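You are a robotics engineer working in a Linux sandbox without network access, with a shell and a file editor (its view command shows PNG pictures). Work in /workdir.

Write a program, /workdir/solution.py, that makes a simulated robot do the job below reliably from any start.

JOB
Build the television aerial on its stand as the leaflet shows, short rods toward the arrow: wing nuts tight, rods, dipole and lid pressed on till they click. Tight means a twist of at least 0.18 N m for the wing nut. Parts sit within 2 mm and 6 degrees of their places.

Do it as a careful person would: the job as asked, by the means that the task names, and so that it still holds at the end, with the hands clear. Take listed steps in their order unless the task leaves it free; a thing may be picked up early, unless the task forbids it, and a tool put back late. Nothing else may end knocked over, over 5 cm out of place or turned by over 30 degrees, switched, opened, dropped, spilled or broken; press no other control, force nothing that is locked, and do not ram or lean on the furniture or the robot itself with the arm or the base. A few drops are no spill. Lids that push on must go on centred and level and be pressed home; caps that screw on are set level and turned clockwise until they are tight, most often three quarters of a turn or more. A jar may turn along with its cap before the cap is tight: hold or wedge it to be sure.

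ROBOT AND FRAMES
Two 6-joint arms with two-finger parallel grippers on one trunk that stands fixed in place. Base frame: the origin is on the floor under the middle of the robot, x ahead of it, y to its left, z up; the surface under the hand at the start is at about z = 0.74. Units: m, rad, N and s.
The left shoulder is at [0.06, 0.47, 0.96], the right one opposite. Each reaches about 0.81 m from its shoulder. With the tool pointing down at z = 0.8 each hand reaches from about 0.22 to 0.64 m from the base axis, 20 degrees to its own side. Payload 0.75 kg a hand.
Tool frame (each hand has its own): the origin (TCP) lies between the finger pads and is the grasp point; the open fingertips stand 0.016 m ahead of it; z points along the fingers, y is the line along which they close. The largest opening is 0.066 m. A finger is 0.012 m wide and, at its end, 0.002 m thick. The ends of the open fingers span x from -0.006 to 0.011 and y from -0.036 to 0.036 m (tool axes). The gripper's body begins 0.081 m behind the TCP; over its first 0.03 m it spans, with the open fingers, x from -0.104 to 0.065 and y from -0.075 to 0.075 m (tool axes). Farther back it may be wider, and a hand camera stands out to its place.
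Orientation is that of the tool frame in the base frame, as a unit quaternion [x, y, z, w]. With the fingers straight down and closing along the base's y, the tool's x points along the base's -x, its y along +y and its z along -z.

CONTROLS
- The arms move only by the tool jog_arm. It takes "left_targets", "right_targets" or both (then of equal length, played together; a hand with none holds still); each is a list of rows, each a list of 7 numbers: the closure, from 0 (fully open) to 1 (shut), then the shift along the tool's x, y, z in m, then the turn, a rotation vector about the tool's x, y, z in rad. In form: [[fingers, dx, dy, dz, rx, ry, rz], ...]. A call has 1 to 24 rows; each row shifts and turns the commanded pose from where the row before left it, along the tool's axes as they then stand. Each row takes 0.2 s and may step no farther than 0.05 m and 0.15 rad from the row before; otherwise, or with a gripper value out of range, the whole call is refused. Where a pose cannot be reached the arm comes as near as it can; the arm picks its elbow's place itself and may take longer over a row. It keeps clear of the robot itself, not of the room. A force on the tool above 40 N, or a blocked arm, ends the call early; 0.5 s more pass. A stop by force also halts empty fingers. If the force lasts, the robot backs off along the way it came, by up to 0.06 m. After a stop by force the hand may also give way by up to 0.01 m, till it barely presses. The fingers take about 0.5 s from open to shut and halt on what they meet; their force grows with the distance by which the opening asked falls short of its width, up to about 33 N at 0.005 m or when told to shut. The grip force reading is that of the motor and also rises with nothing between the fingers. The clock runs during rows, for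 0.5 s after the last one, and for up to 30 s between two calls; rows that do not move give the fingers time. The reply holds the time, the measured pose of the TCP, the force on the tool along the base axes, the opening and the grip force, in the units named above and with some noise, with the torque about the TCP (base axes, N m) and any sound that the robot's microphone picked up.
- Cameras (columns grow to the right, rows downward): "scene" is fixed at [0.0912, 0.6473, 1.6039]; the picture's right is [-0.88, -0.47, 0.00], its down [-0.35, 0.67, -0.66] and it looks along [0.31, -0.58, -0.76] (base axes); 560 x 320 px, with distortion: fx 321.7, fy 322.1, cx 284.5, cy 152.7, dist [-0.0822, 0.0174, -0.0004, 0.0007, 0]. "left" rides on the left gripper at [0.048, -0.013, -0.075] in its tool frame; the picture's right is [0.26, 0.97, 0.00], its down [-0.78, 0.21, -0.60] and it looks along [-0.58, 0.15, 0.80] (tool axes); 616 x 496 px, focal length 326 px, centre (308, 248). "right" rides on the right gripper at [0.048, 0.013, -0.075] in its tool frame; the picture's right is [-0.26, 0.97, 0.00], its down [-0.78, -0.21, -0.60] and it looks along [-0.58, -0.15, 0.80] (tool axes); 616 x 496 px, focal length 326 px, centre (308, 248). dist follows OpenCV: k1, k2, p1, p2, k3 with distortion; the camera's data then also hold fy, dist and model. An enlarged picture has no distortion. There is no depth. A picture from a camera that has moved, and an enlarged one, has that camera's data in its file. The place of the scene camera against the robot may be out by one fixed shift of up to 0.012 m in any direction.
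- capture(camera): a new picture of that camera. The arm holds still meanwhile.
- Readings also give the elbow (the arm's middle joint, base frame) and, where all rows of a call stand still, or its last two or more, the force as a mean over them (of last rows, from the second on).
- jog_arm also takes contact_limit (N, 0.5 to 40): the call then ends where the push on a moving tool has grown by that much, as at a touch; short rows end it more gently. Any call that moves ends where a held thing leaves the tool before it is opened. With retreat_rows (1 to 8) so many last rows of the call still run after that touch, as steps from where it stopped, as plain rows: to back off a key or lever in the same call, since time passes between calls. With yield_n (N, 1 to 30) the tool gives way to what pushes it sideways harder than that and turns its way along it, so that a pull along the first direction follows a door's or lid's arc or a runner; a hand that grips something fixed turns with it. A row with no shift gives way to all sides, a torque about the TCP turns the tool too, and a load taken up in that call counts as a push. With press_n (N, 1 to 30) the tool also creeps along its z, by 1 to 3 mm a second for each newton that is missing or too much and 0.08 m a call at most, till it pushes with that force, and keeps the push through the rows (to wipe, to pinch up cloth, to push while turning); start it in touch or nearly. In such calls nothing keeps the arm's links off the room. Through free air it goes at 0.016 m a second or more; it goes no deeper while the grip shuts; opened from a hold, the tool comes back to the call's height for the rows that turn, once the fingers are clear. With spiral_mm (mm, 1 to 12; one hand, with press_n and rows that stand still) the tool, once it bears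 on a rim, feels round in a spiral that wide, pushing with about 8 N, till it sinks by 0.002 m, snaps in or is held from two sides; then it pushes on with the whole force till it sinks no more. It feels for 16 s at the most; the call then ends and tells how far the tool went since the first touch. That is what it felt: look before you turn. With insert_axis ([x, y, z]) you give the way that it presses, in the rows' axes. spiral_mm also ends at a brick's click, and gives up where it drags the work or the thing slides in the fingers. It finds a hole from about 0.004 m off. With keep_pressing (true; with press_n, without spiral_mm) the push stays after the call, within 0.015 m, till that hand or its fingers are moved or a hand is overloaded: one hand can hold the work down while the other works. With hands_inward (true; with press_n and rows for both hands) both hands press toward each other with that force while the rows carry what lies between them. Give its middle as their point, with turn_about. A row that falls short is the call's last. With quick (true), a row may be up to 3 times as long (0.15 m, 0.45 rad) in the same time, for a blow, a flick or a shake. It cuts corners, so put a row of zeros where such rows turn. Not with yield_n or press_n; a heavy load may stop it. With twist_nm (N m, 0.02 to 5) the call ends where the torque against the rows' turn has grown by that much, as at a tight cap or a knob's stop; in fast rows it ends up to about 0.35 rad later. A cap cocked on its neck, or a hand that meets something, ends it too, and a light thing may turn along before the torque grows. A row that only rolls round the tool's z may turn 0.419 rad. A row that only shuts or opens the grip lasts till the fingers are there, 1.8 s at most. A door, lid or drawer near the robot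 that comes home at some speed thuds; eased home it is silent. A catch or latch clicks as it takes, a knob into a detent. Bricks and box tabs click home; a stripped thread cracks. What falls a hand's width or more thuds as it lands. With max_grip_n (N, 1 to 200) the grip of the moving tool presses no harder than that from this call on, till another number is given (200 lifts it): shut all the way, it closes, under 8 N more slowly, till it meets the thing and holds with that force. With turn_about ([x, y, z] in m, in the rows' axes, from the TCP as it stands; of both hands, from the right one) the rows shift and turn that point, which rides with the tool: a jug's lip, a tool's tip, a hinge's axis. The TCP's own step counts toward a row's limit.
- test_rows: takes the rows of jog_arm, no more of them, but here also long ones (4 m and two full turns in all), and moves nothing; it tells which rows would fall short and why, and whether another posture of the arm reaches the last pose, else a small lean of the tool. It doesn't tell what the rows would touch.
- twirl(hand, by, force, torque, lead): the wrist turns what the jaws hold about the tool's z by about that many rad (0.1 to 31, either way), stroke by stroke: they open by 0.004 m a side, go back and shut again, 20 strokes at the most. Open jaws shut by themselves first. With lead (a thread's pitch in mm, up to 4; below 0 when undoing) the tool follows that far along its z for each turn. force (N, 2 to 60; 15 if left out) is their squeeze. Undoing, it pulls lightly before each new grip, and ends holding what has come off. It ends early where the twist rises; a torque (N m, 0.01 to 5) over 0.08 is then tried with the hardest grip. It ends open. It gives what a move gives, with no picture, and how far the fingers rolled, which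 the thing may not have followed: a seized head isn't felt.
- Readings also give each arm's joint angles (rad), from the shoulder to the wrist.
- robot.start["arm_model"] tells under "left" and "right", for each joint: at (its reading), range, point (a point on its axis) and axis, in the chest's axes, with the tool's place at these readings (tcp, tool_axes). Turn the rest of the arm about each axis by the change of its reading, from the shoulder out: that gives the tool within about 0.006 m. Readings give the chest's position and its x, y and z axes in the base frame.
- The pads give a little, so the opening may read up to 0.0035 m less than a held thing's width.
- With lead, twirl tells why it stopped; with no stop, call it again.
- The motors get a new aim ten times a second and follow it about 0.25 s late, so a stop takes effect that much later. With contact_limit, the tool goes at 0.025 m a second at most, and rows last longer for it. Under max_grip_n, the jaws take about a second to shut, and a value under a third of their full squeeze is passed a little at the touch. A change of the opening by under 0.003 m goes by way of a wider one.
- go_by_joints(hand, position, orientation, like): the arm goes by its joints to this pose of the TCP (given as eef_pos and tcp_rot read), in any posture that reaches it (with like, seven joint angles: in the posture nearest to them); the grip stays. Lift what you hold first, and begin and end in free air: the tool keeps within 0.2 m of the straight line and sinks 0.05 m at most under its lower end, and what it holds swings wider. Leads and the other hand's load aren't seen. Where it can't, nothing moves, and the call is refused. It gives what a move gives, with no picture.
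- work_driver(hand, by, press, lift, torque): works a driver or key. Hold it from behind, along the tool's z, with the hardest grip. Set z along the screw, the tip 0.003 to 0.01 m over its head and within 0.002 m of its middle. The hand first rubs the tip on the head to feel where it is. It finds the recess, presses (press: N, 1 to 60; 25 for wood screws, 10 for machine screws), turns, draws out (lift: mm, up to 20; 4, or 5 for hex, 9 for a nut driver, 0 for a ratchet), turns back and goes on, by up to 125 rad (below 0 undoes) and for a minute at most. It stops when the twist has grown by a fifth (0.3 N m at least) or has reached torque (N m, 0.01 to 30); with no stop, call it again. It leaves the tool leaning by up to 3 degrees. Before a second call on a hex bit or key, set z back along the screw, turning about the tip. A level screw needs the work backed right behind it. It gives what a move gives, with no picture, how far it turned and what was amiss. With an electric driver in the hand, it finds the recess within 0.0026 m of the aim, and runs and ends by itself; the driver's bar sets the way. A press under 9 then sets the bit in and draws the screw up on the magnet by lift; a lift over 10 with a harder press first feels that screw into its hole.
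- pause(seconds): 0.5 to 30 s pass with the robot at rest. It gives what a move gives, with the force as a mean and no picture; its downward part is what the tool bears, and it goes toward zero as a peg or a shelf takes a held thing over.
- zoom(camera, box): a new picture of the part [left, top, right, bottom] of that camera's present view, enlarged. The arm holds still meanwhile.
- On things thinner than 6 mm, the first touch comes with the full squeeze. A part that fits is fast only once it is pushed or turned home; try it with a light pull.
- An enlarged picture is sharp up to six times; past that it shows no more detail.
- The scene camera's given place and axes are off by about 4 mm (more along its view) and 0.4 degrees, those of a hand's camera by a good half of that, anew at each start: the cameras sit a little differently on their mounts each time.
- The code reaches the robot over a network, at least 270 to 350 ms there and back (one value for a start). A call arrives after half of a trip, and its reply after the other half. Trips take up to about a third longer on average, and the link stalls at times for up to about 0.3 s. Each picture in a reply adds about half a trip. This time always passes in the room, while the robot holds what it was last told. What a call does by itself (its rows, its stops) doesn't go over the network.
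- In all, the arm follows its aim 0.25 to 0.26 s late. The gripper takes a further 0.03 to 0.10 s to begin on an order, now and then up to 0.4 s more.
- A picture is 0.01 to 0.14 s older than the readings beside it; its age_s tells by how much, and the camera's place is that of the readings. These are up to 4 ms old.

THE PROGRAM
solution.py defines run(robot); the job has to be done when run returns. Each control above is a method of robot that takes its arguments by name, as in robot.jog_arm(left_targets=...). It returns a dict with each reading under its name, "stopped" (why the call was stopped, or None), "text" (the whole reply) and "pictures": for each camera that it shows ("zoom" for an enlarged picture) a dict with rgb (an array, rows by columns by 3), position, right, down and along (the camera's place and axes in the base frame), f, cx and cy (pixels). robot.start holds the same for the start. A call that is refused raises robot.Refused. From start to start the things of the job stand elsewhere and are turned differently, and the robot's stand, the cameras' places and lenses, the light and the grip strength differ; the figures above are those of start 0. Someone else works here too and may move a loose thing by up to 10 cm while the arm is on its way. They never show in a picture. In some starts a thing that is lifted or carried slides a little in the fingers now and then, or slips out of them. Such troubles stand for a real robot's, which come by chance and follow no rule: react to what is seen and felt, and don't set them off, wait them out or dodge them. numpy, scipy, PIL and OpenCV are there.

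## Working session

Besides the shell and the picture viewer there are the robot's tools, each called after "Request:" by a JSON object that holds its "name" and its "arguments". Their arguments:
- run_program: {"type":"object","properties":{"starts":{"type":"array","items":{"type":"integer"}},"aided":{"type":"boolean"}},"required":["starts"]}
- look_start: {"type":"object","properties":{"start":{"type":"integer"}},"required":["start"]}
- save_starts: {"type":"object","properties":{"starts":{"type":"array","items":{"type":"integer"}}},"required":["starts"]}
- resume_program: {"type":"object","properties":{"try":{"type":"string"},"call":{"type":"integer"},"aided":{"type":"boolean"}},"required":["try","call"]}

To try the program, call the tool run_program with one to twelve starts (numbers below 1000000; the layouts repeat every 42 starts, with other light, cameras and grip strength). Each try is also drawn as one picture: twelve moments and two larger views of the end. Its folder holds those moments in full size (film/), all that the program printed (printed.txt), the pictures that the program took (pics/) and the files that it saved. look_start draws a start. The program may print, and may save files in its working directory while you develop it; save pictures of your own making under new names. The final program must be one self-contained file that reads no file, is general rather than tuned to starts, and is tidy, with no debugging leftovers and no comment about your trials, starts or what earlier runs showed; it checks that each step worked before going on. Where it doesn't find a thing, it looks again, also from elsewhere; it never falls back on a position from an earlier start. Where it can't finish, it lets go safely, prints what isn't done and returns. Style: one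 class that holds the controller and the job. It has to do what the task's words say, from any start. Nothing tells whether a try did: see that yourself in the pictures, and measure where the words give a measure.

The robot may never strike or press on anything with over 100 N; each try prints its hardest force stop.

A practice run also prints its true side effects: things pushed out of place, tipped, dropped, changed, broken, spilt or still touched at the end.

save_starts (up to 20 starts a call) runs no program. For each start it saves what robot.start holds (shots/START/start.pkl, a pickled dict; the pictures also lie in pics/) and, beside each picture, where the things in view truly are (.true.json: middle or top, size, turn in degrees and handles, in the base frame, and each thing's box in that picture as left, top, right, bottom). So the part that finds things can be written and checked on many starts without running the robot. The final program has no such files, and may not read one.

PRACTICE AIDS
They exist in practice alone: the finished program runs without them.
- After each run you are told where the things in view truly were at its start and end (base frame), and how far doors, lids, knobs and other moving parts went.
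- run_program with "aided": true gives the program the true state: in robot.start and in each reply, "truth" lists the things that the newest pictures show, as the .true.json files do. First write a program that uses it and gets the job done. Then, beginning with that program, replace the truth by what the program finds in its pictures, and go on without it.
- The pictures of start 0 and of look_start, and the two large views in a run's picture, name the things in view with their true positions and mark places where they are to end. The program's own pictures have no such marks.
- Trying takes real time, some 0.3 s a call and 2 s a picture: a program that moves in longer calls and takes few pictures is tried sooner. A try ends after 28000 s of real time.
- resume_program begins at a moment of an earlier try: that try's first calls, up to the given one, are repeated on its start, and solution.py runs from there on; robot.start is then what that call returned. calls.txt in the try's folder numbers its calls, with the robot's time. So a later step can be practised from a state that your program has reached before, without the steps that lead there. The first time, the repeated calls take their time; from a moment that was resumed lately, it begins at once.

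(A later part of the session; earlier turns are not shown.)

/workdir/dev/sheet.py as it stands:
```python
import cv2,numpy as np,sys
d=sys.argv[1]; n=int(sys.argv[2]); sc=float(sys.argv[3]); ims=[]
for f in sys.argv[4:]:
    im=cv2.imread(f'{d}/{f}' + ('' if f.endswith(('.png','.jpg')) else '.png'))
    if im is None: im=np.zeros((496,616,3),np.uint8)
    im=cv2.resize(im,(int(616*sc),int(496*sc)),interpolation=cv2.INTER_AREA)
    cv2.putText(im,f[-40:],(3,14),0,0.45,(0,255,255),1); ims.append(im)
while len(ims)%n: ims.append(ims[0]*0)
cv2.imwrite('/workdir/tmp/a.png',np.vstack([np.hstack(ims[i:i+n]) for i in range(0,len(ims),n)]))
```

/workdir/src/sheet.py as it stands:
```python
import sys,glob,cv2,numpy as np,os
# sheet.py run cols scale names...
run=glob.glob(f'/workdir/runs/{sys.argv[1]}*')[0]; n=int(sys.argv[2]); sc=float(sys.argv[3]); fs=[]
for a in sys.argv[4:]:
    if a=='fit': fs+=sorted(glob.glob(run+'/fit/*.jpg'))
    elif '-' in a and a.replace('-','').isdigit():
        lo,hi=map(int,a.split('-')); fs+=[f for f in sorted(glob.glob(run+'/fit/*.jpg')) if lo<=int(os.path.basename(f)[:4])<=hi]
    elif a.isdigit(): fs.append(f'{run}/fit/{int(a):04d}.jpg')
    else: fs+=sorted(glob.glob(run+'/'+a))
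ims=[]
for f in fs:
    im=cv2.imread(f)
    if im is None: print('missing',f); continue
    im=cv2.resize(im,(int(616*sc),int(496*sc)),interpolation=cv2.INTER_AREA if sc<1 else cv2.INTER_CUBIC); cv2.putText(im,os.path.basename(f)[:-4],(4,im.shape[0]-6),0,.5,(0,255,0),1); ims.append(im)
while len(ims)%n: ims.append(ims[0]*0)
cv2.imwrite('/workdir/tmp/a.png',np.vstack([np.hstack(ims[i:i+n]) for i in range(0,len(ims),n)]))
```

Request:
{"name": "run_program", "arguments": {"starts": [1,2,3], "aided": true}}

```text
start 1: the program ran to its end; ended at 675 s after 205 calls; force stops 0; side effects: none; picture: runs/028_start1/film.png
truly, at the start (base frame, m): aerial stand middle [0.51, 0.015, 0.803], turned -90.0 degrees; aerial boom middle [0.335, 0.013, 0.761], turned -90.0 degrees; boom clamp middle [0.49, 0.24, 0.753], turned -161.0 degrees; reflector bracket middle [0.405, 0.23, 0.793], turned -90.0 degrees; balun board middle [0.623, -0.064, 0.757], turned -87.0 degrees; wing nut middle [0.584, 0.257, 0.756], turned 63.0 degrees; wing nut middle [0.592, 0.043, 0.756], turned -69.0 degrees; wing nut middle [0.633, 0.119, 0.756], turned 167.0 degrees; folded dipole middle [0.405, -0.13, 0.761], turned 0.0 degrees; dipole lid middle [0.55, -0.252, 0.759], turned 134.0 degrees; reflector rod middle [0.44, 0.486, 0.747], turned 92.0 degrees; reflector rod middle [0.495, 0.388, 0.758], turned -90.0 degrees; reflector rod middle [0.495, 0.341, 0.758], turned -90.0 degrees; long director rod middle [0.39, -0.311, 0.758], turned -90.0 degrees; long director rod middle [0.547, -0.448, 0.751], turned -128.0 degrees; medium director rod middle [0.39, -0.358, 0.758], turned -90.0 degrees
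truly, at the end (base frame, m): aerial stand middle [0.51, 0.015, 0.803], turned -90.0 degrees; aerial boom middle [0.335, 0.013, 0.761], turned -90.0 degrees; boom clamp middle [0.397, 0.087, 0.753], turned 31.0 degrees; reflector bracket middle [0.405, 0.23, 0.793], turned -90.0 degrees; balun board middle [0.427, 0.041, 0.757], turned -91.0 degrees; wing nut middle [0.584, 0.257, 0.756], turned 63.0 degrees; wing nut middle [0.374, 0.136, 0.756], turned 89.0 degrees; wing nut middle [0.327, 0.361, 0.756], turned -89.0 degrees; folded dipole middle [0.405, -0.13, 0.761], turned 0.0 degrees; dipole lid middle [0.552, -0.381, 0.759], turned -121.0 degrees; reflector rod middle [0.44, 0.486, 0.747], turned 92.0 degrees; reflector rod middle [0.495, 0.388, 0.758], turned -90.0 degrees; reflector rod middle [0.495, 0.341, 0.758], turned -90.0 degrees; long director rod middle [0.39, -0.311, 0.758], turned -90.0 degrees; long director rod middle [0.547, -0.448, 0.751], turned -128.0 degrees; medium director rod middle [0.39, -0.358, 0.758], turned -90.0 degrees
Traceback (most recent call last):
  File "solution.py", line 2026, in run
    else: raise RuntimeError('gave up')
          ^^^^^^^^^^^^^^^^^^^^^^^^^^^^^
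RuntimeError: gave up

start 2: the program ran to its end; ended at 2102 s after 667 calls; force stops 1, the hardest at 46 N; side effects: none; picture: runs/028_start2/film.png
truly, at the start (base frame, m): aerial stand middle [0.46, 0.115, 0.803], turned -90.0 degrees; aerial boom middle [0.285, 0.113, 0.761], turned -90.0 degrees; boom clamp middle [0.337, 0.207, 0.753], turned -95.0 degrees; reflector bracket middle [0.355, 0.33, 0.793], turned -90.0 degrees; balun board middle [0.585, 0.104, 0.757], turned -14.0 degrees; wing nut middle [0.542, 0.171, 0.756], turned -105.0 degrees; wing nut middle [0.588, 0.338, 0.756], turned 28.0 degrees; wing nut middle [0.416, 0.372, 0.756], turned 33.0 degrees; folded dipole middle [0.355, -0.03, 0.761], turned 0.0 degrees; dipole lid middle [0.578, -0.057, 0.759], turned -175.0 degrees; reflector rod middle [0.406, 0.58, 0.751], turned -90.0 degrees; reflector rod middle [0.466, 0.525, 0.758], turned 96.0 degrees; reflector rod middle [0.445, 0.441, 0.758], turned -90.0 degrees; long director rod middle [0.34, -0.211, 0.758], turned -90.0 degrees; long director rod middle [0.614, -0.214, 0.751], turned -3.0 degrees; medium director rod middle [0.36, -0.251, 0.758], turned -94.0 degrees
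truly, at the end (base frame, m): aerial stand middle [0.46, 0.115, 0.803], turned -90.0 degrees; aerial boom middle [0.511, 0.11, 0.761], turned -90.0 degrees; boom clamp middle [0.46, 0.124, 0.838], turned 90.0 degrees; reflector bracket middle [0.355, 0.33, 0.793], turned -90.0 degrees; balun board middle [0.585, 0.104, 0.757], turned -14.0 degrees; wing nut middle [0.46, 0.1, 0.865], turned -98.0 degrees; wing nut middle [0.474, 0.04, 0.761], turned 171.0 degrees; wing nut middle [0.325, 0.17, 0.753], turned -19.0 degrees; folded dipole middle [0.355, -0.03, 0.761], turned 0.0 degrees; dipole lid middle [0.528, -0.281, 0.759], turned -60.0 degrees; reflector rod middle [0.406, 0.58, 0.751], turned -90.0 degrees; reflector rod middle [0.466, 0.525, 0.758], turned 96.0 degrees; reflector rod middle [0.445, 0.441, 0.758], turned -90.0 degrees; long director rod middle [0.34, -0.211, 0.758], turned -90.0 degrees; long director rod middle [0.614, -0.214, 0.751], turned -3.0 degrees; medium director rod middle [0.36, -0.251, 0.758], turned -94.0 degrees
Traceback (most recent call last):
  File "solution.py", line 2025, in run
    if b.advance(b.steps[len(b.mounted)]): break
       ~~~~~~~~~^^^^^^^^^^^^^^^^^^^^^^^^^
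  File "solution.py", line 1927, in advance
    raise RuntimeError(f'no way to take a {step.kind}')
RuntimeError: no way to take a nut

start 3: the program ran to its end; ended at 1838 s after 608 calls; force stops 0; side effects: uhf leaflet is still touched; picture: runs/028_start3/film.png
truly, at the start (base frame, m): aerial stand middle [0.46, 0.015, 0.803], turned -90.0 degrees; aerial boom middle [0.285, 0.013, 0.761], turned -90.0 degrees; boom clamp middle [0.355, 0.09, 0.753], turned -90.0 degrees; reflector bracket middle [0.355, 0.23, 0.793], turned -90.0 degrees; balun board middle [0.582, -0.206, 0.757], turned -100.0 degrees; wing nut middle [0.486, 0.292, 0.756], turned 89.0 degrees; wing nut middle [0.595, 0.178, 0.756], turned -116.0 degrees; wing nut middle [0.534, -0.047, 0.756], turned -32.0 degrees; folded dipole middle [0.357, -0.098, 0.761], turned 7.0 degrees; dipole lid middle [0.551, -0.133, 0.759], turned 150.0 degrees; reflector rod middle [0.445, 0.435, 0.758], turned -90.0 degrees; reflector rod middle [0.469, 0.378, 0.758], turned -89.0 degrees; reflector rod middle [0.445, 0.341, 0.758], turned -90.0 degrees; long director rod middle [0.434, -0.272, 0.758], turned -88.0 degrees; long director rod middle [0.51, -0.38, 0.758], turned 108.0 degrees; medium director rod middle [0.34, -0.358, 0.758], turned -90.0 degrees
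truly, at the end (base frame, m): aerial stand middle [0.458, 0.007, 0.803], turned -91.0 degrees; aerial boom middle [0.458, 0.004, 0.846], turned -92.0 degrees; boom clamp middle [0.458, 0.016, 0.844], turned 88.0 degrees; reflector bracket middle [0.355, 0.23, 0.793], turned -90.0 degrees; balun board middle [0.582, -0.206, 0.757], turned -100.0 degrees; wing nut middle [0.429, -0.036, 0.764], turned 0.0 degrees; wing nut middle [0.458, -0.008, 0.863], turned -14.0 degrees; wing nut middle [0.537, 0.02, 0.754], turned 80.0 degrees; folded dipole middle [0.357, -0.098, 0.761], turned 7.0 degrees; dipole lid middle [0.551, -0.133, 0.759], turned 150.0 degrees; reflector rod middle [0.445, 0.435, 0.758], turned -90.0 degrees; reflector rod middle [0.469, 0.378, 0.758], turned -89.0 degrees; reflector rod middle [0.445, 0.341, 0.758], turned -90.0 degrees; long director rod middle [0.434, -0.272, 0.758], turned -88.0 degrees; long director rod middle [0.51, -0.38, 0.758], turned 108.0 degrees; medium director rod middle [0.34, -0.358, 0.758], turned -90.0 degrees
Traceback (most recent call last):
  File "solution.py", line 2025, in run
    if b.advance(b.steps[len(b.mounted)]): break
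       ~~~~~~~~~^^^^^^^^^^^^^^^^^^^^^^^^^
  File "solution.py", line 1927, in advance
    raise RuntimeError(f'no way to take a {step.kind}')
RuntimeError: no way to take a nut
```

```bash
cd /workdir; awk '/CHECKPOINT done boom/{f=1} f' runs/028_start2/log.txt | grep -v "  fit \|  wide \|travel\|settle" | cut -c1-200 | head -120
```

```text
[80] CHECKPOINT done boom t 225.9 cpu 103
[80] WAY clamp left 0.0 direct (0, 0)
[82] take clamp left change [-7.6  1.4 -5.8  4.2 -3.2  0.1] opening 0.036 lean 2
[87]    grasp error [-0.2  1.1 -1.   0.  -0.1  0.1]
[88] gripped F [-3.0, 3.8, 4.8] M [0.07, 0.08, 0.0] w 0.0216 33.1 lag [  3. -14.   2.  -3.   7.   6.] tool [340.5 205.  767.9]
[89] mount clamp left cost 0.0 ['boom', 'stand']
[92]    doubt [0.8 0.8 0.6 1.2 0.8 0.7]
[95]    doubt [0.7 0.7 0.8 1.  0.7 0.3]
[102]    doubt [0.5 0.5 0.6 0.8 0.6 0.2]
[102] CHECKPOINT hover clamp t 275.4 cpu 116
[103] touch [ 1.3 -0.6 10.3 -0.3  0.1  0.3] F [2.2, -1.4, 12.6] M [0.23, 0.22, 0.02] w 0.0216 32.9 lag [-5. -6. -8.  1. 13. -6.] tool [460.7 118.7 871.8]
[104] wiggled [ 0.3 -1.4 10.1 -0.8  0.3  0.4] F [0.0, 0.8, 7.3] M [0.01, 0.04, -0.04] w 0.0216 32.6 lag [ -2. -10.  -7.  -3.   4.  -1.] tool [461.3 117.8 871.7]
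[105] z 3 [-1.9 -0.6  4.9 -0.2  0.4 -0.1] F [-3.0, 3.0, 0.9] M [0.07, 0.02, -0.01] w 0.0216 33.6 lag [ -1. -12.   1.  -3.  -0.   2.] tool [460.9 115.6 866.4]
[106] z -2 [-1.6 -0.6 -2.7 -0.6  0.8  0. ] F [4.6, -5.1, 3.6] M [0.02, 0.05, 0.01] w 0.0216 33.3 lag [  1. -10. -11.   3.  -2.  -3.] tool [460.9 116.  858.8]
[107] push 0 [-1.9 -0.3 -3.7 -0.6  0.9  0. ] F [5.8, -5.2, 4.4] M [0.04, 0.1, 0.03] w 0.0216 33.2 lag [  2. -15. -12.   4.  -7.  -3.] tool [460.6 115.8 857.8]
[108]    TRUTH {'name': 'boom clamp', 'centre': [0.459, 0.126, 0.842], 'yaw': 90.0, 'tilt': 1, 'foot_top_z': [0.835, 0.848]}
[113] PLACED clamp [-1.5 -1.4 -3.9 -1.7  3.6 -1.1] [0.5 0.5 0.7 1.5 1.1 0.3]
[114]    TRUTH {'name': 'boom clamp', 'centre': [0.461, 0.124, 0.838], 'yaw': 90.0, 'tilt': 0, 'foot_top_z': [0.832, 0.844]}
[114] CHECKPOINT done clamp t 288.4 cpu 117
[114] WAY nut 3 left 0.1 direct (0, 0)
[116] take nut 3 left change [ 0.5 -0.6  0.1  0.1  0.  -1.1] opening 0.029 lean 0
[121]    grasp error [-1.5 -1.1 -0.2 -0.1 -0.   0. ]
[122] gripped F [-5.1, 1.4, 1.9] M [-0.01, -0.12, -0.04] w 0.0137 32.7 lag [  5. -12.   5.   8.   5.  -4.] tool [587.3 331.7 764.7]
[123] mount nut 3 left cost 0.0 ['boom', 'stand', 'clamp']
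[126]    doubt [0.7 0.7 0.7 0.7 0.8 0.4]
[129]    doubt [0.7 0.7 0.7 0.6 0.7 0.3]
[139]    doubt [0.5 0.5 0.6 0.5 0.6 0.3]
[139] CHECKPOINT hover nut 3 t 345.2 cpu 135
[140] touch [ 1.4  1.1  2.8  0.4 -0.7  0.1] F [5.7, -3.5, 12.9] M [0.12, 0.22, 0.01] w 0.0137 32.7 lag [ -1. -10. -18.  -6.   6.   8.] tool [461.3  94.8 876.5]
[141] wiggled [ 1.6  1.   2.5  0.4 -1.   0.1] F [6.6, -4.9, 12.9] M [0.1, 0.14, 0.01] w 0.0137 32.7 lag [ -2. -12. -16.  -3.   3.   1.] tool [461.2  94.6 876.2]
[142]    TRUTH {'name': 'wing nut', 'centre': [0.463, 0.099, 0.868], 'yaw': -70.0, 'tilt': 2, 'foot_top_z': [0.858, 0.878]}
[145] CHECKPOINT set nut 3 t 353.6 cpu 135
[145] SCREW nut 3 left cost 0.1 room 3.4 lean 5
[147] NUT nut 3 None False
[148]    TRUTH {'name': 'wing nut', 'centre': [0.47, 0.09, 0.857], 'yaw': -41.0, 'tilt': 63, 'foot_top_z': [0.839, 0.876]}
[152]   spot [677. 333.] view 0 1.32 ['nut 0.04 t6']
[152]   spot [673. 273.] view 1 1.27 ['nut -0.04 t11', 'nut -0.04 t78']
[152]   spot [675. 281.] view 0 1.21 ['nut 0.02 t12', 'nut -0.05 t167']
[152]   spot [668. -23.] view 1 1.2 ['nut 0.00 t6']
[152]   spot [748. 219.] view 0 1.19 ['nut 0.08 t10', 'nut -0.00 t170']
[152]   spot [737. 253.] view 0 1.12 ['nut -0.01 t171']
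[183]   spot [756. 250.] view 7 1.67 []
[183]   spot [677. 333.] view 0 1.55 ['nut -0.05 t6']
[183]   spot [737. 253.] view 0 1.54 ['nut -0.06 t171']
[183]   spot [672. 274.] view 5 1.49 ['nut -0.43 t7', 'nut -0.45 t98']
[183]   spot [669. 324.] view 5 1.49 ['nut -0.15 t13', 'nut 0.07 t79']
[183]   spot [263. 533.] view 6 1.48 ['nut -0.04 t8', 'nut -0.27 t172']
[183]   spot [673. 273.] view 1 1.48 ['nut -0.40 t11', 'nut -0.40 t78']
[183]   spot [262. 525.] view 4 1.46 ['nut -0.17 t5', 'nut -0.30 t159']
[183]   spot [659. -15.] view 3 1.45 ['nut -0.01 t18']
[183]   spot [661. -22.] view 9 1.45 ['nut -0.17 t8', 'nut -0.16 t171']
[188]   spot [264. 532.] view 15 1.55 ['nut -0.19 t13', 'nut 0.02 t80']
[188]   spot [261. 530.] view 14 1.53 ['nut -0.22 t3', 'nut -0.24 t93']
[188]   spot [262. 499.] view 14 1.35 ['nut -0.24 t8', 'nut -0.55 t171']
[193]   spot [684. 329.] view 16 1.28 ['nut -0.31 t11', 'nut -0.27 t87']
[193]   spot [687. 356.] view 16 1.1 ['nut -0.29 t5', 'nut -0.26 t91']
[193]   spot [521. 383.] view 17 1.1 []
[200]   spot [ 528. -187.] view 19 0.99 []
[200]   spot [ 515. -186.] view 18 0.88 ['nut -1.18 t10']
[200]   spot [623. -32.] view 18 0.69 ['nut -0.45 t4', 'nut -0.37 t106']
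[229]   spot [659. -14.] view 27 1.62 ['nut -0.43 t6', 'nut -0.84 t173']
[229]   spot [263. 533.] view 6 1.58 ['nut -0.21 t8', 'nut -0.55 t172']
[229]   spot [264. 532.] view 15 1.56 ['nut -0.21 t13', 'nut 0.08 t80']
[229]   spot [659. -15.] view 3 1.55 ['nut -0.42 t18']
[229]   spot [677. 333.] view 0 1.49 ['nut -0.81 t6']
[229]   spot [673. 273.] view 1 1.47 ['nut -0.76 t11', 'nut -0.68 t78']
[229]   spot [668.  63.] view 21 1.45 ['nut -0.34 t7', 'nut -0.57 t86']
[229]   spot [670. 279.] view 27 1.44 ['nut -0.48 t5', 'nut -0.87 t176']
[229]   spot [669. 324.] view 5 1.43 ['nut -0.66 t13', 'nut -0.52 t79']
[229]   spot [663. 190.] view 24 1.43 ['nut -0.29 t5', 'nut -0.53 t81']
[234]   spot [262. 519.] view 33 1.61 []
[234]   spot [270. 529.] view 32 1.54 ['nut -0.50 t3', 'nut -0.69 t178']
[234]   spot [262. 493.] view 33 1.51 ['nut -1.03 t166']
[240]   spot [672.  69.] view 34 1.6 ['nut -0.38 t5', 'nut -0.64 t76']
[240]   spot [672.  68.] view 35 1.59 ['nut -0.55 t9', 'nut -0.71 t79']
[240]   spot [664. 204.] view 34 1.37 ['nut -0.91 t90']
[246]   spot [699. 347.] view 36 1.24 ['nut -1.19 t9', 'nut -1.03 t85']
[246]   spot [519. 387.] view 36 1.21 []
[246]   spot [680. 312.] view 37 1.17 ['nut -0.96 t9', 'nut -0.72 t78']
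[247] WAY nut 2 left 3.1 direct (-10, 0)
[250] take nut 2 left change [ 0.4 -0.6  0.2 -0.6  0.5 -0.7] opening 0.029 lean 24
[257]    grasp error [  0.3   9.7 -13.8  -1.5   0.5   0.6]
[258] gripped F [4.5, 4.1, 24.0] M [0.22, 0.25, -0.07] w 0.013 33.2 lag [-15. -43. -21.   8.  16.  15.] tool [547.8 168.1 765.5]
[259] mount nut 2 left cost 0.5 ['boom', 'stand', 'clamp']
[261]    doubt [0.8 0.4 0.6 0.7 0.7 0.3]
[264]    doubt [1.4 0.7 1.1 0.5 0.6 0.3]
[274]    doubt [1.6 0.6 1.3 0.5 0.6 0.3]
[274] CHECKPOINT hover nut 2 t 766.2 cpu 251
[275] touch [ 2.9 -3.5  1.7 -1.4  0.   1.1] F [4.4, 0.8, 9.3] M [0.12, 0.03, 0.02] w 0.0131 32.7 lag [-10.  -4. -20.  -4.   6.  14.] tool [462.8  95.6 875.3]
[276] wiggled [ 2.8 -3.4  1.6 -1.6  0.5  1.3] F [3.9, 0.2, 7.8] M [0.07, 0.06, 0.06] w 0.013 33.1 lag [-12. -10. -13.   5.  -2.   5.] tool [462.7  95.7 875.1]
[277]    TRUTH {'name': 'wing nut', 'centre': [0.46, 0.1, 0.865], 'yaw': -108.0, 'tilt': 0, 'foot_top_z': [0.856, 0.875]}
[280] CHECKPOINT set nut 2 t 774.7 cpu 251
[280] SCREW nut 2 left cost 0.1 room 3.6 lean 5
[282] NUT nut 2 None False
[283]    TRUTH {'name': 'wing nut', 'centre': [0.46, 0.1, 0.865], 'yaw': -107.0, 'tilt': 0, 'foot_top_z': [0.856, 0.875]}
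[287]   spot [517. 141.] view 0 1.37 []
[287]   spot [516. 141.] view 1 1.34 []
[287]   spot [516.  91.] view 0 1.32 []
[287]   spot [517.  90.] view 1 1.31 ['nut 0.00 t11', 'nut -0.07 t80']
[287]   spot [751. 221.] view 0 1.23 ['nut 0.06 t5', 'nut 0.00 t84']
[287]   spot [738. 254.] view 0 1.18 []
[294]   spot [516. 393.] view 2 1.28 ['nut 0.03 t14', 'nut -0.15 t163']
[294]   spot [518. 143.] view 2 1.02 ['nut -0.16 t10']
[294]   spot [516.  91.] view 2 0.99 []
[322]   spot [515. 143.] view 4 1.58 []
[322]   spot [516. 395.] view 4 1.57 ['nut -0.72 t9', 'nut -0.58 t78']
[322]   spot [668. -12.] view 4 1.57 ['nut -0.30 t13']
[322]   spot [513. 385.] view 7 1.54 ['nut -0.04 t23']
[322]   spot [515. 142.] view 10 1.53 ['nut -0.82 t15']
[322]   spot [514.  92.] view 10 1.52 ['nut -0.86 t22']
[322]   spot [264. 533.] view 8 1.51 ['nut -0.01 t5', 'nut -0.21 t174']
[322]   spot [660. -23.] view 11 1.5 ['nut -0.32 t177']
[322]   spot [262. 525.] view 6 1.47 ['nut -0.16 t6', 'nut -0.32 t169']
[322]   spot [516.  91.] view 0 1.44 []
[327]   spot [517. 379.] view 17 1.37 ['nut -1.06 t81']
[327]   spot [517. 381.] view 16 1.29 ['nut -1.28 t94']
[327]   spot [518. 240.] view 16 1.16 []
[333]   spot [681. -17.] view 18 1.58 ['nut -0.12 t9', 'nut -0.34 t91']
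[333]   spot [677. -13.] view 19 1.57 ['nut 0.04 t13', 'nut -0.21 t80']
[333]   spot [677.  77.] view 18 1.56 ['nut -0.04 t4', 'nut -0.07 t96']
```

```bash
cd /workdir; awk '/WAY boom left/{f=1} /CHECKPOINT done boom/{f=0} f' runs/028_start2/log.txt | cut -c1-200 | tail -52; rm -f tmp/a.png; python src/sheet.py 028_start2 3 0.9 52-80
```

```text
[33]   wide lid ok score 0.74 odd 0.2 share 1.00 away [-0.8  2.   1.4 -0.5 -0.4 -0.2]
[33] take lid right change [-0.2  0.4  0.2 -0.4 -0.2 -0.3] opening 0.066 lean 32
[35]   fit lid ok score 0.80 odd 0.7 share 1.00 away [ 0.   0.6 -0.2 -0.2  0.1  0. ]
[35]   wide lid ok score 0.80 odd 0.0 share 1.00 away [ 0.   0.6 -0.3 -0.2  0.1  0. ]
[36]    settle [-1.3 -1.2  1. ] [-0.3  0.1  0.2]
[37]    settle [-1.  -0.4  1. ] [ 0.5  0.3 -0.1]
[38]    grasp error [-0.3  0.2 -0.6  0.5  0.7 -0. ]
[39] gripped F [-3.8, -3.3, 4.4] M [0.19, -0.16, 0.07] w 0.0533 32.9 lag [  1.  -7.  -8.  12.  -0. -10.] tool [571.7 -63.3 769.2]
[40] travel right 40 spare 0 [13. 22.]
[43]   fit lid ok score 0.79 odd 1.9 share 1.00 away [ 2.5 -0.3  0.3 -0.8 -0.5 -0.4]
[43]   wide lid ok score 0.79 odd 0.2 share 1.00 away [ 2.5 -0.3  0.3 -0.8 -0.6 -0.4]
[48] WAY boom left 0.0 direct (0, 0)
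[48] travel right 23 spare 0 [13. 30.]
[49] travel left 29 spare 0 [30. 30.]
[52]   fit boom ok score 0.75 odd 1.9 share 1.00 away [ 0.8 -2.2 -0.4 -1.  -0.1  0. ]
[52]   wide boom ok score 0.77 odd 0.5 share 1.00 away [ 0.8 -3.2 -0.5 -4.8 -0.   0. ]
[52]   fit clamp ok score 0.34 odd 18.3 share 0.88 away [ 1.1 -2.1 -1.5 -0.8 -2.6  1.1]
[52]   fit dipole ok score 0.61 odd 11.7 share 1.00 away [ 0.5 -1.6  0.7  0.1  0.1 -0.3]
[52] take boom left change [-1.6 -0.2 -0.1 -0.2  0.  -0.5] opening 0.029 lean 0
[54]   fit boom ok score 0.70 odd 0.8 share 1.00 away [-0.2 -0.5  0.1 -0.3  0.1  0. ]
[54]   wide boom ok score 0.73 odd 0.8 share 1.00 away [-0.3 -1.4 -0.2 -3.4  0.2  0. ]
[55]    settle [ 2.2  0.1 -0.2] [-0.  -0.3  0.1]
[56]    settle [ 0.2 -1.   1.2] [-0.1 -0.5  0. ]
[57]    grasp error [-0.5  0.1  0.2  0.2 -0.1 -0.1]
[58] gripped F [-1.9, 3.9, 2.2] M [0.14, 0.06, -0.04] w 0.0145 32.7 lag [ -6. -12.   7.  -4.   6.   0.] tool [287.6 115.7 767.4]
[59] mount boom left cost 0.0 ['stand']
[59] travel left 29 spare 0 [14. 29.]
[62]   fit boom ok score 0.59 odd 0.2 share 0.80 away [-0.2 -0.3  0.2 -1.6 -0.  -0.1]
[62]   wide boom ok score 0.59 odd 0.1 share 0.80 away [-0.2 -0.5  0.2 -2.1 -0.  -0.1]
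[62]   fit stand ok score 0.65 odd 2.0 share 0.28 away [-1.   1.5  0.4  0.3  0.  -0.2]
[62]    doubt [0.5 0.7 1.  1.8 0.3 0.2]
[62]    doubt [0.5 0.7 1.  1.8 0.3 0.2]
[64]   fit boom ok score 0.58 odd 0.1 share 0.80 away [-0.  -0.1 -0.  -0.4  0.   0. ]
[64]   wide boom ok score 0.58 odd 0.1 share 0.80 away [-0.1 -0.3 -0.1 -1.1  0.   0. ]
[64]   fit stand ok score 0.67 odd 13.5 share 0.44 away [-1.1  0.7 -2.8  0.4  0.6  0.3]
[66]   fit boom ok score 0.59 odd 0.1 share 0.81 away [-0.  -0.1 -0.  -0.4 -0.   0. ]
[66]   wide boom ok score 0.59 odd 0.1 share 0.81 away [-0.  -0.3 -0.  -1.3  0.   0. ]
[66]   fit stand ok score 0.59 odd 10.5 share 0.40 away [-0.1 -0.6  1.6 -0.1 -0.  -0.2]
[66]    settle [ 0.4 -0.7  1.5] [ 0.9  0.7 -0.1]
[67]    settle [ 2.5 -0.6  1.4] [ 1.   0.7 -0.1]
[68]    settle [0.9 0.2 1.3] [0.5 0.5 0.1]
[69]    doubt [0.4 0.5 0.4 1.3 0.2 0.1]
[69] CHECKPOINT hover boom t 212.5 cpu 101
[70] touch [ 1.   2.1 27.5  0.1 -0.1 -0.1] F [4.6, -3.5, 12.3] M [0.25, 0.22, 0.08] w 0.0145 32.9 lag [  2.  -2. -20.  -3.  13.   2.] tool [463.8 113.7 880.3]
[71] wiggled [ 1.   1.8 27.5  0.4 -0.5 -0.3] F [-3.5, 3.2, 4.0] M [-0.21, -0.09, 0.02] w 0.0145 33.2 lag [ -2.  -9. -11.   0.   2.  -5.] tool [463.4 113.8 880.2]
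[72] z 18 [ 1.2  2.2 27.1  1.5 -1.  -0.1] F [1.5, -0.5, 17.8] M [0.18, 0.34, 0.02] w 0.0145 32.9 lag [ -1. -24. -19.  -1.  12.  -5.] tool [463.4 113.9 880. ]
[73] push 0 [ 1.1  2.1 27.   1.6 -1.1 -0.1] F [3.4, -2.5, 19.5] M [0.15, 0.35, 0.0] w 0.0145 33.8 lag [ -1. -31. -20.  -2.   8.  -5.] tool [463.3 113.9 879.9]
[74]    TRUTH {'name': 'aerial boom', 'centre': [0.464, 0.112, 0.873], 'yaw': -90.0, 'tilt': 3, 'foot_top_z': [0.859, 0.888]}
[79]   fit stand ok score 0.51 odd 2.1 share 0.75 away [-0.2  0.3  0.7  0.2  0.1 -0.2]
[79]   fit boom BAD score 0.08 odd 0.8 share 1.00 away [ 0.4 -0.6  0.4  0.2  0.7  0.9]
[79]   wide boom BAD score 0.12 odd 2.4 share 1.00 away [ 3.8 -0.9 -4.9  2.4 -4.2  1.8]
[79] PLACED boom [ 1.4  1.8 27.8  1.5 -1.2 -0.1] [1.1 1.2 1.6 2.4 2.  2. ]
```

View /workdir/tmp/a.png

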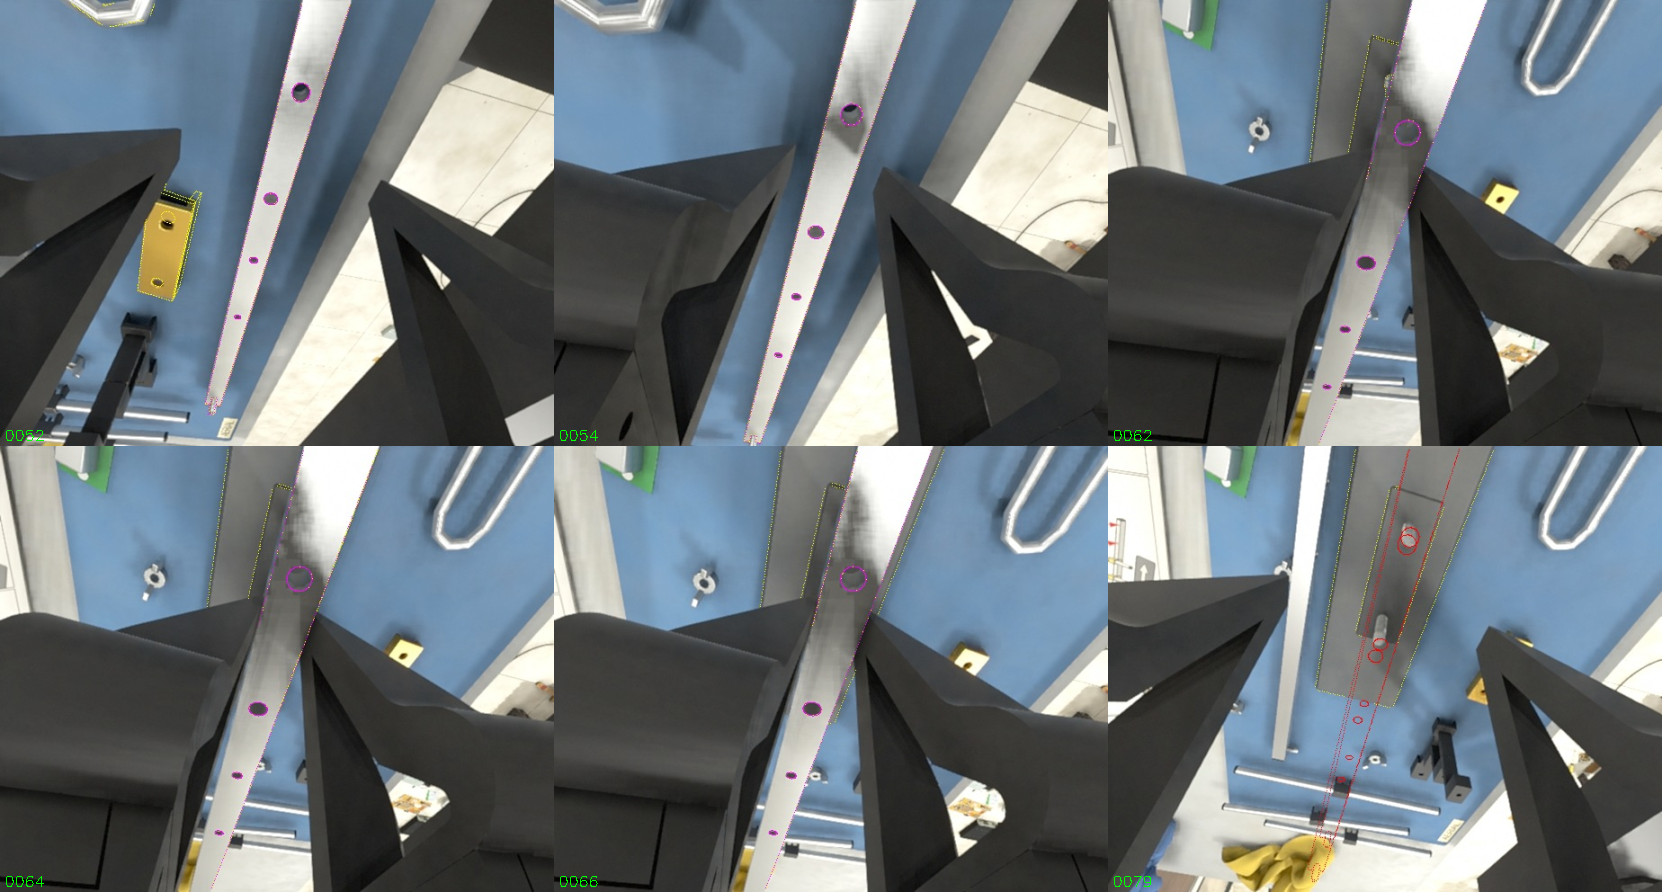

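```bash
cd /workdir; grep -l "spiral\|press_n" src/t*.py dev/*.py; grep -n "spiral\|press_n" src/t*.py dev/exp*.py | cut -c1-220 | head; awk '/CHECKPOINT done boom/{f=1} f' runs/028_start3/log.txt | grep -v "  fit \|  wide \|travel\|settle\|  spot" | cut -c1-210 | head -70
```

```text
src/t1.py
src/t1.py:40:    b.call('jog_arm', **b.rows(h, [b.aim[h]] * 10), press_n=15); state(b, h, 'press_n')
[120] CHECKPOINT done boom t 343.7 cpu 141
[120] WAY clamp left 0.9 direct (0, 0)
[122] take clamp left change [-0.1 -0.4  0.5  0.4  0.5  0.6] opening 0.036 lean 16
[127]    grasp error [ 1.1 -0.4 -0.2  0.1  0.3  0.2]
[128] gripped F [2.0, -6.3, 9.8] M [0.3, 0.18, 0.1] w 0.0218 32.8 lag [  2.  -5. -13.   4.   8.  -0.] tool [352.9  81.7 765.2]
[129] mount clamp left cost 0.5 ['boom', 'stand']
[132]    doubt [0.4 0.5 0.5 1.2 0.5 0.2]
[132]    doubt [0.4 0.5 0.5 1.2 0.5 0.2]
[136]    doubt [0.3 0.2 0.4 0.9 0.3 0.1]
[136] CHECKPOINT hover clamp t 378.4 cpu 150
[137] touch [-1.9  0.3 10.4  0.2  0.1 -0.1] F [-7.7, 7.0, -0.9] M [0.0, -0.04, -0.01] w 0.0218 33.0 lag [ 1. -7. -5. -3. 12. -0.] tool [458.5  27.2 868.7]
[138] wiggled [-1.9 -1.2  3.8 -0.3 -0.1 -0. ] F [2.0, -2.8, 0.5] M [0.07, 0.09, -0.01] w 0.0218 33.5 lag [-4. -2. -5.  7.  0. -7.] tool [457.1  27.2 862.2]
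[139] z 3 [-1.7  0.2  3.3 -0.  -0.1  0.4] F [0.2, 1.4, 3.5] M [0.13, 0.17, -0.07] w 0.0218 33.5 lag [ -7.  -2. -13.  10.  14.  -4.] tool [458.4  27.1 861.6]
[140] z -2 [-1.6  1.1  0.1  0.6 -0.1  0.1] F [-0.8, 2.2, 12.0] M [0.18, 0.28, -0.09] w 0.0218 33.2 lag [ -8.  -1. -20.   4.  26.   1.] tool [459.1  27.  858.4]
[141] push 0 [-1.4  1.1  0.1  0.9 -0.3  0. ] F [-6.3, 9.3, 10.6] M [-0.1, 0.01, 0.05] w 0.0218 33.3 lag [ -7. -13. -14.   6.  12.  -2.] tool [459.   26.9 858.4]
[142]    TRUTH {'name': 'boom clamp', 'centre': [0.461, 0.024, 0.844], 'yaw': 90.0, 'tilt': 0, 'foot_top_z': [0.838, 0.85]}
[147] PLACED clamp [-0.2  0.5  0.7  0.5 -2.5 -0.1] [0.3 0.3 0.5 1.3 0.8 0.2]
[148]    TRUTH {'name': 'boom clamp', 'centre': [0.461, 0.024, 0.844], 'yaw': 90.0, 'tilt': 0, 'foot_top_z': [0.838, 0.85]}
[148] CHECKPOINT done clamp t 392.2 cpu 151
[148] WAY nut 1 left 5.3 direct (0, 0)
[151] take nut 1 left change [ 3.6 -0.1 -0.4 -0.1  0.2  0.3] opening 0.029 lean 40
[156]    grasp error [-1.3  0.4 -0.1 -0.2 -0.  -0.2]
[157] gripped F [-4.3, 0.1, 1.4] M [-0.11, 0.11, -0.08] w 0.014 33.4 lag [ 4. -7.  7. 18.  8. -5.] tool [485.4 297.1 765.2]
[158] mount nut 1 left cost 1.3 ['boom', 'stand', 'clamp']
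[161]    doubt [0.6 0.3 0.3 0.5 0.5 0.3]
[161]    doubt [0.6 0.3 0.3 0.5 0.5 0.3]
[168]    doubt [0.5 0.4 0.4 0.3 0.3 0.2]
[168] CHECKPOINT hover nut 1 t 445.1 cpu 166
[169] touch [-1.1  0.1  3.4  0.3  0.4  0.1] F [-4.9, 7.4, 2.5] M [-0.06, 0.07, -0.06] w 0.014 33.2 lag [ -3. -14.   5.  17.  -1. -14.] tool [455.3  -1.1 878.9]
[170] wiggled [-3.3  0.4  3.2  0.6  1.2 -0.1] F [-1.4, 2.7, 1.7] M [-0.19, -0.04, -0.12] w 0.014 33.3 lag [ -3. -12.  -1.   5.  -2.  -7.] tool [456.9  -2.2 878.6]
[171]    TRUTH {'name': 'wing nut', 'centre': [0.464, -0.002, 0.868], 'yaw': 150.0, 'tilt': 5, 'foot_top_z': [0.857, 0.879]}
[174] CHECKPOINT set nut 1 t 453.4 cpu 166
[174] SCREW nut 1 right cost 1.6 room 2.4 lean 15
[179] NUT nut 1 None False
[180]    TRUTH {'name': 'wing nut', 'centre': [0.457, -0.027, 0.85], 'yaw': -179.0, 'tilt': 151, 'foot_top_z': [0.833, 0.867]}
[291] WAY nut 3 left 5.3 staged (0, 0)
[294] take nut 3 left change [ 0.1  0.5  0.2 -0.6  1.1 -0.1] opening 0.046 lean 15
[298]    grasp error [-0.2  0.3 -0.1  0.1  0.1  0.1]
[299] gripped F [-2.2, 0.4, 0.8] M [0.06, 0.05, 0.01] w 0.0304 33.2 lag [ 4. -5.  1. 16.  0. -7.] tool [594.9 176.4 770.7]
[420] WAY nut 3 right 1.0 direct (0, 0)
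[423] take nut 3 right change [ 1.1  1.  -0.2 -0.3  0.1  0.3] opening 0.029 lean 16
[429]    grasp error [-0.2 -0.3 -1.5  0.2 -0.2 -0.1]
[430] gripped F [-1.8, -3.9, 0.9] M [-0.16, 0.05, 0.07] w 0.0137 33.2 lag [ -6.  -4. -11. -11.  16.  13.] tool [276.4  78.9 764.9]
[431] mount nut 3 right cost 0.5 ['boom', 'stand', 'clamp']
[433]    doubt [0.3 0.3 0.6 0.5 0.7 0.3]
[436]    doubt [0.6 0.5 0.6 0.4 0.5 0.3]
[443]    doubt [0.4 0.4 0.5 0.3 0.4 0.2]
[443] CHECKPOINT hover nut 3 t 1362.7 cpu 427
[444] touch [-0.2 -0.4  1.2 -0.   0.   0.2] F [1.7, 2.1, 1.9] M [-0.11, 0.11, 0.0] w 0.0137 33.4 lag [ -3.  -4. -22.   3.  14.   9.] tool [456.3 -10.8 875.4]
[445] wiggled [-1.4 -0.2 -1.5  0.3  0.3  0.2] F [-0.7, -1.2, 2.7] M [0.01, 0.03, -0.02] w 0.0137 32.9 lag [ -2.  -3. -13.  -3.   1.   5.] tool [456.9  -9.9 872.7]
[446]    TRUTH {'name': 'wing nut', 'centre': [0.457, -0.027, 0.85], 'yaw': -179.0, 'tilt': 151, 'foot_top_z': [0.833, 0.867]}
[446]    TRUTH {'name': 'wing nut', 'centre': [0.46, 0.0, 0.865], 'yaw': 73.0, 'tilt': 0, 'foot_top_z': [0.856, 0.875]}
[449] CHECKPOINT set nut 3 t 1371.0 cpu 428
[449] SCREW nut 3 right cost 1.6 room 2.3 lean 15
[451] NUT nut 3 6.1 False
[452]    TRUTH {'name': 'wing nut', 'centre': [0.457, -0.027, 0.85], 'yaw': -179.0, 'tilt': 151, 'foot_top_z': [0.833, 0.867]}
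[452]    TRUTH {'name': 'wing nut', 'centre': [0.46, 0.0, 0.865], 'yaw': 73.0, 'tilt': 0, 'foot_top_z': [0.856, 0.875]}
[458] stroke 0 twist 0.11 off [ -1.7   4.5   3.2  -0.5  -0.6 106.7] F [-0.7, 2.1, 5.4] M [-0.15, -0.03, 0.09] w 0.0184 2.5 lag [  3.   2. -21.   3.  10. -13.] tool [454.4  -3.2 872.4]
[459]    TRUTH {'name': 'wing nut', 'centre': [0.46, 0.0, 0.865], 'yaw': -6.0, 'tilt': 0, 'foot_top_z': [0.856, 0.875]}
[461] stroke 1 twist 0.07 off [ -1.5   3.2   3.3  -0.4  -0.6 107.1] F [1.0, 2.6, 2.6] M [-0.13, -0.03, 0.05] w 0.0186 2.2 lag [  2.   2. -22.   2.  11.  -1.] tool [455.4  -4.1 872.2]
[463]    reply jog_arm stopped in row 11 (right hand): the held thing left the tool; the commanded pose is now the measured one ['stopped in row 11 (right hand): the held thing left the tool; the commanded pose
[463] stroke 2 twist 0.00 off [-0.9  3.5  4.  -0.4 -0.6 98.9] F [0.8, 0.0, 0.7] M [-0.13, 0.07, 0.0] w 0.0177 0.0 lag [0. 0. 0. 0. 0. 0.] tool [454.8  -4.3 871.4]
[464] tighten twist 0.05 off [ -1.1   4.    4.   -0.5  -0.5 102.8] F [2.2, 2.1, 0.3] M [-0.15, 0.06, 0.04] w 0.0178 0.1 lag [  0.   0.  -1.   2.  -0. -14.] tool [454.6  -3.8 871.5]
[465] tighten twist 0.02 off [ -1.9   4.    4.   -0.8  -0.6 107.3] F [2.5, 4.0, -0.1] M [-0.02, 0.11, 0.05] w 0.0177 0.1 lag [  0.  -0.   1.   4.  -5. -15.] tool [455.   -3.1 871.7]
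[466] tighten twist 0.07 off [ -1.9   4.1   4.   -0.7  -0.7 111.6] F [-1.1, 0.8, -0.6] M [0.0, -0.02, 0.07] w 0.0182 1.9 lag [  1.  -0.   1.   1.  -5. -18.] tool [454.9  -3.1 871.7]
[467] tighten twist 0.08 off [ -2.3   4.5   3.8  -0.8  -0.6 116.1] F [-1.0, -0.9, 0.1] M [-0.07, -0.04, 0.06] w 0.0188 1.9 lag [  2.  -0.   0.   2.  -5. -20.] tool [454.8  -2.6 872. ]
[468] tighten twist 0.07 off [ -2.8   4.7   3.8  -1.   -0.6 120.6] F [0.0, 0.5, 1.8] M [-0.06, -0.09, 0.04] w 0.0185 2.0 lag [  1.  -0.  -0.   4.  -7. -23.] tool [454.9  -2.1 872.1]
[469] tighten twist 0.11 off [ -3.3   4.8   3.7  -1.1  -0.6 125.2] F [2.2, 3.9, 2.7] M [-0.17, 0.03, 0.1] w 0.0184 2.0 lag [  2.  -0.  -1.   4.  -8. -22.] tool [455.1  -1.7 872.4]
[470] tighten twist 0.09 off [ -3.8   4.9   4.1  -1.4  -0.7 130.1] F [6.8, 8.4, 5.3] M [-0.16, 0.04, 0.08] w 0.0181 1.8 lag [  2.   0.  -0.   4. -12. -17.] tool [455.4  -1.1 872.1]
[471] tighten twist 0.08 off [ -4.    5.1   3.8  -1.4  -0.7 134.2] F [-0.4, -0.1, 1.7] M [0.05, -0.2, 0.04] w 0.0181 2.2 lag [  3.  -1.   0.   3. -12. -24.] tool [455.3  -0.9 872.4]
```

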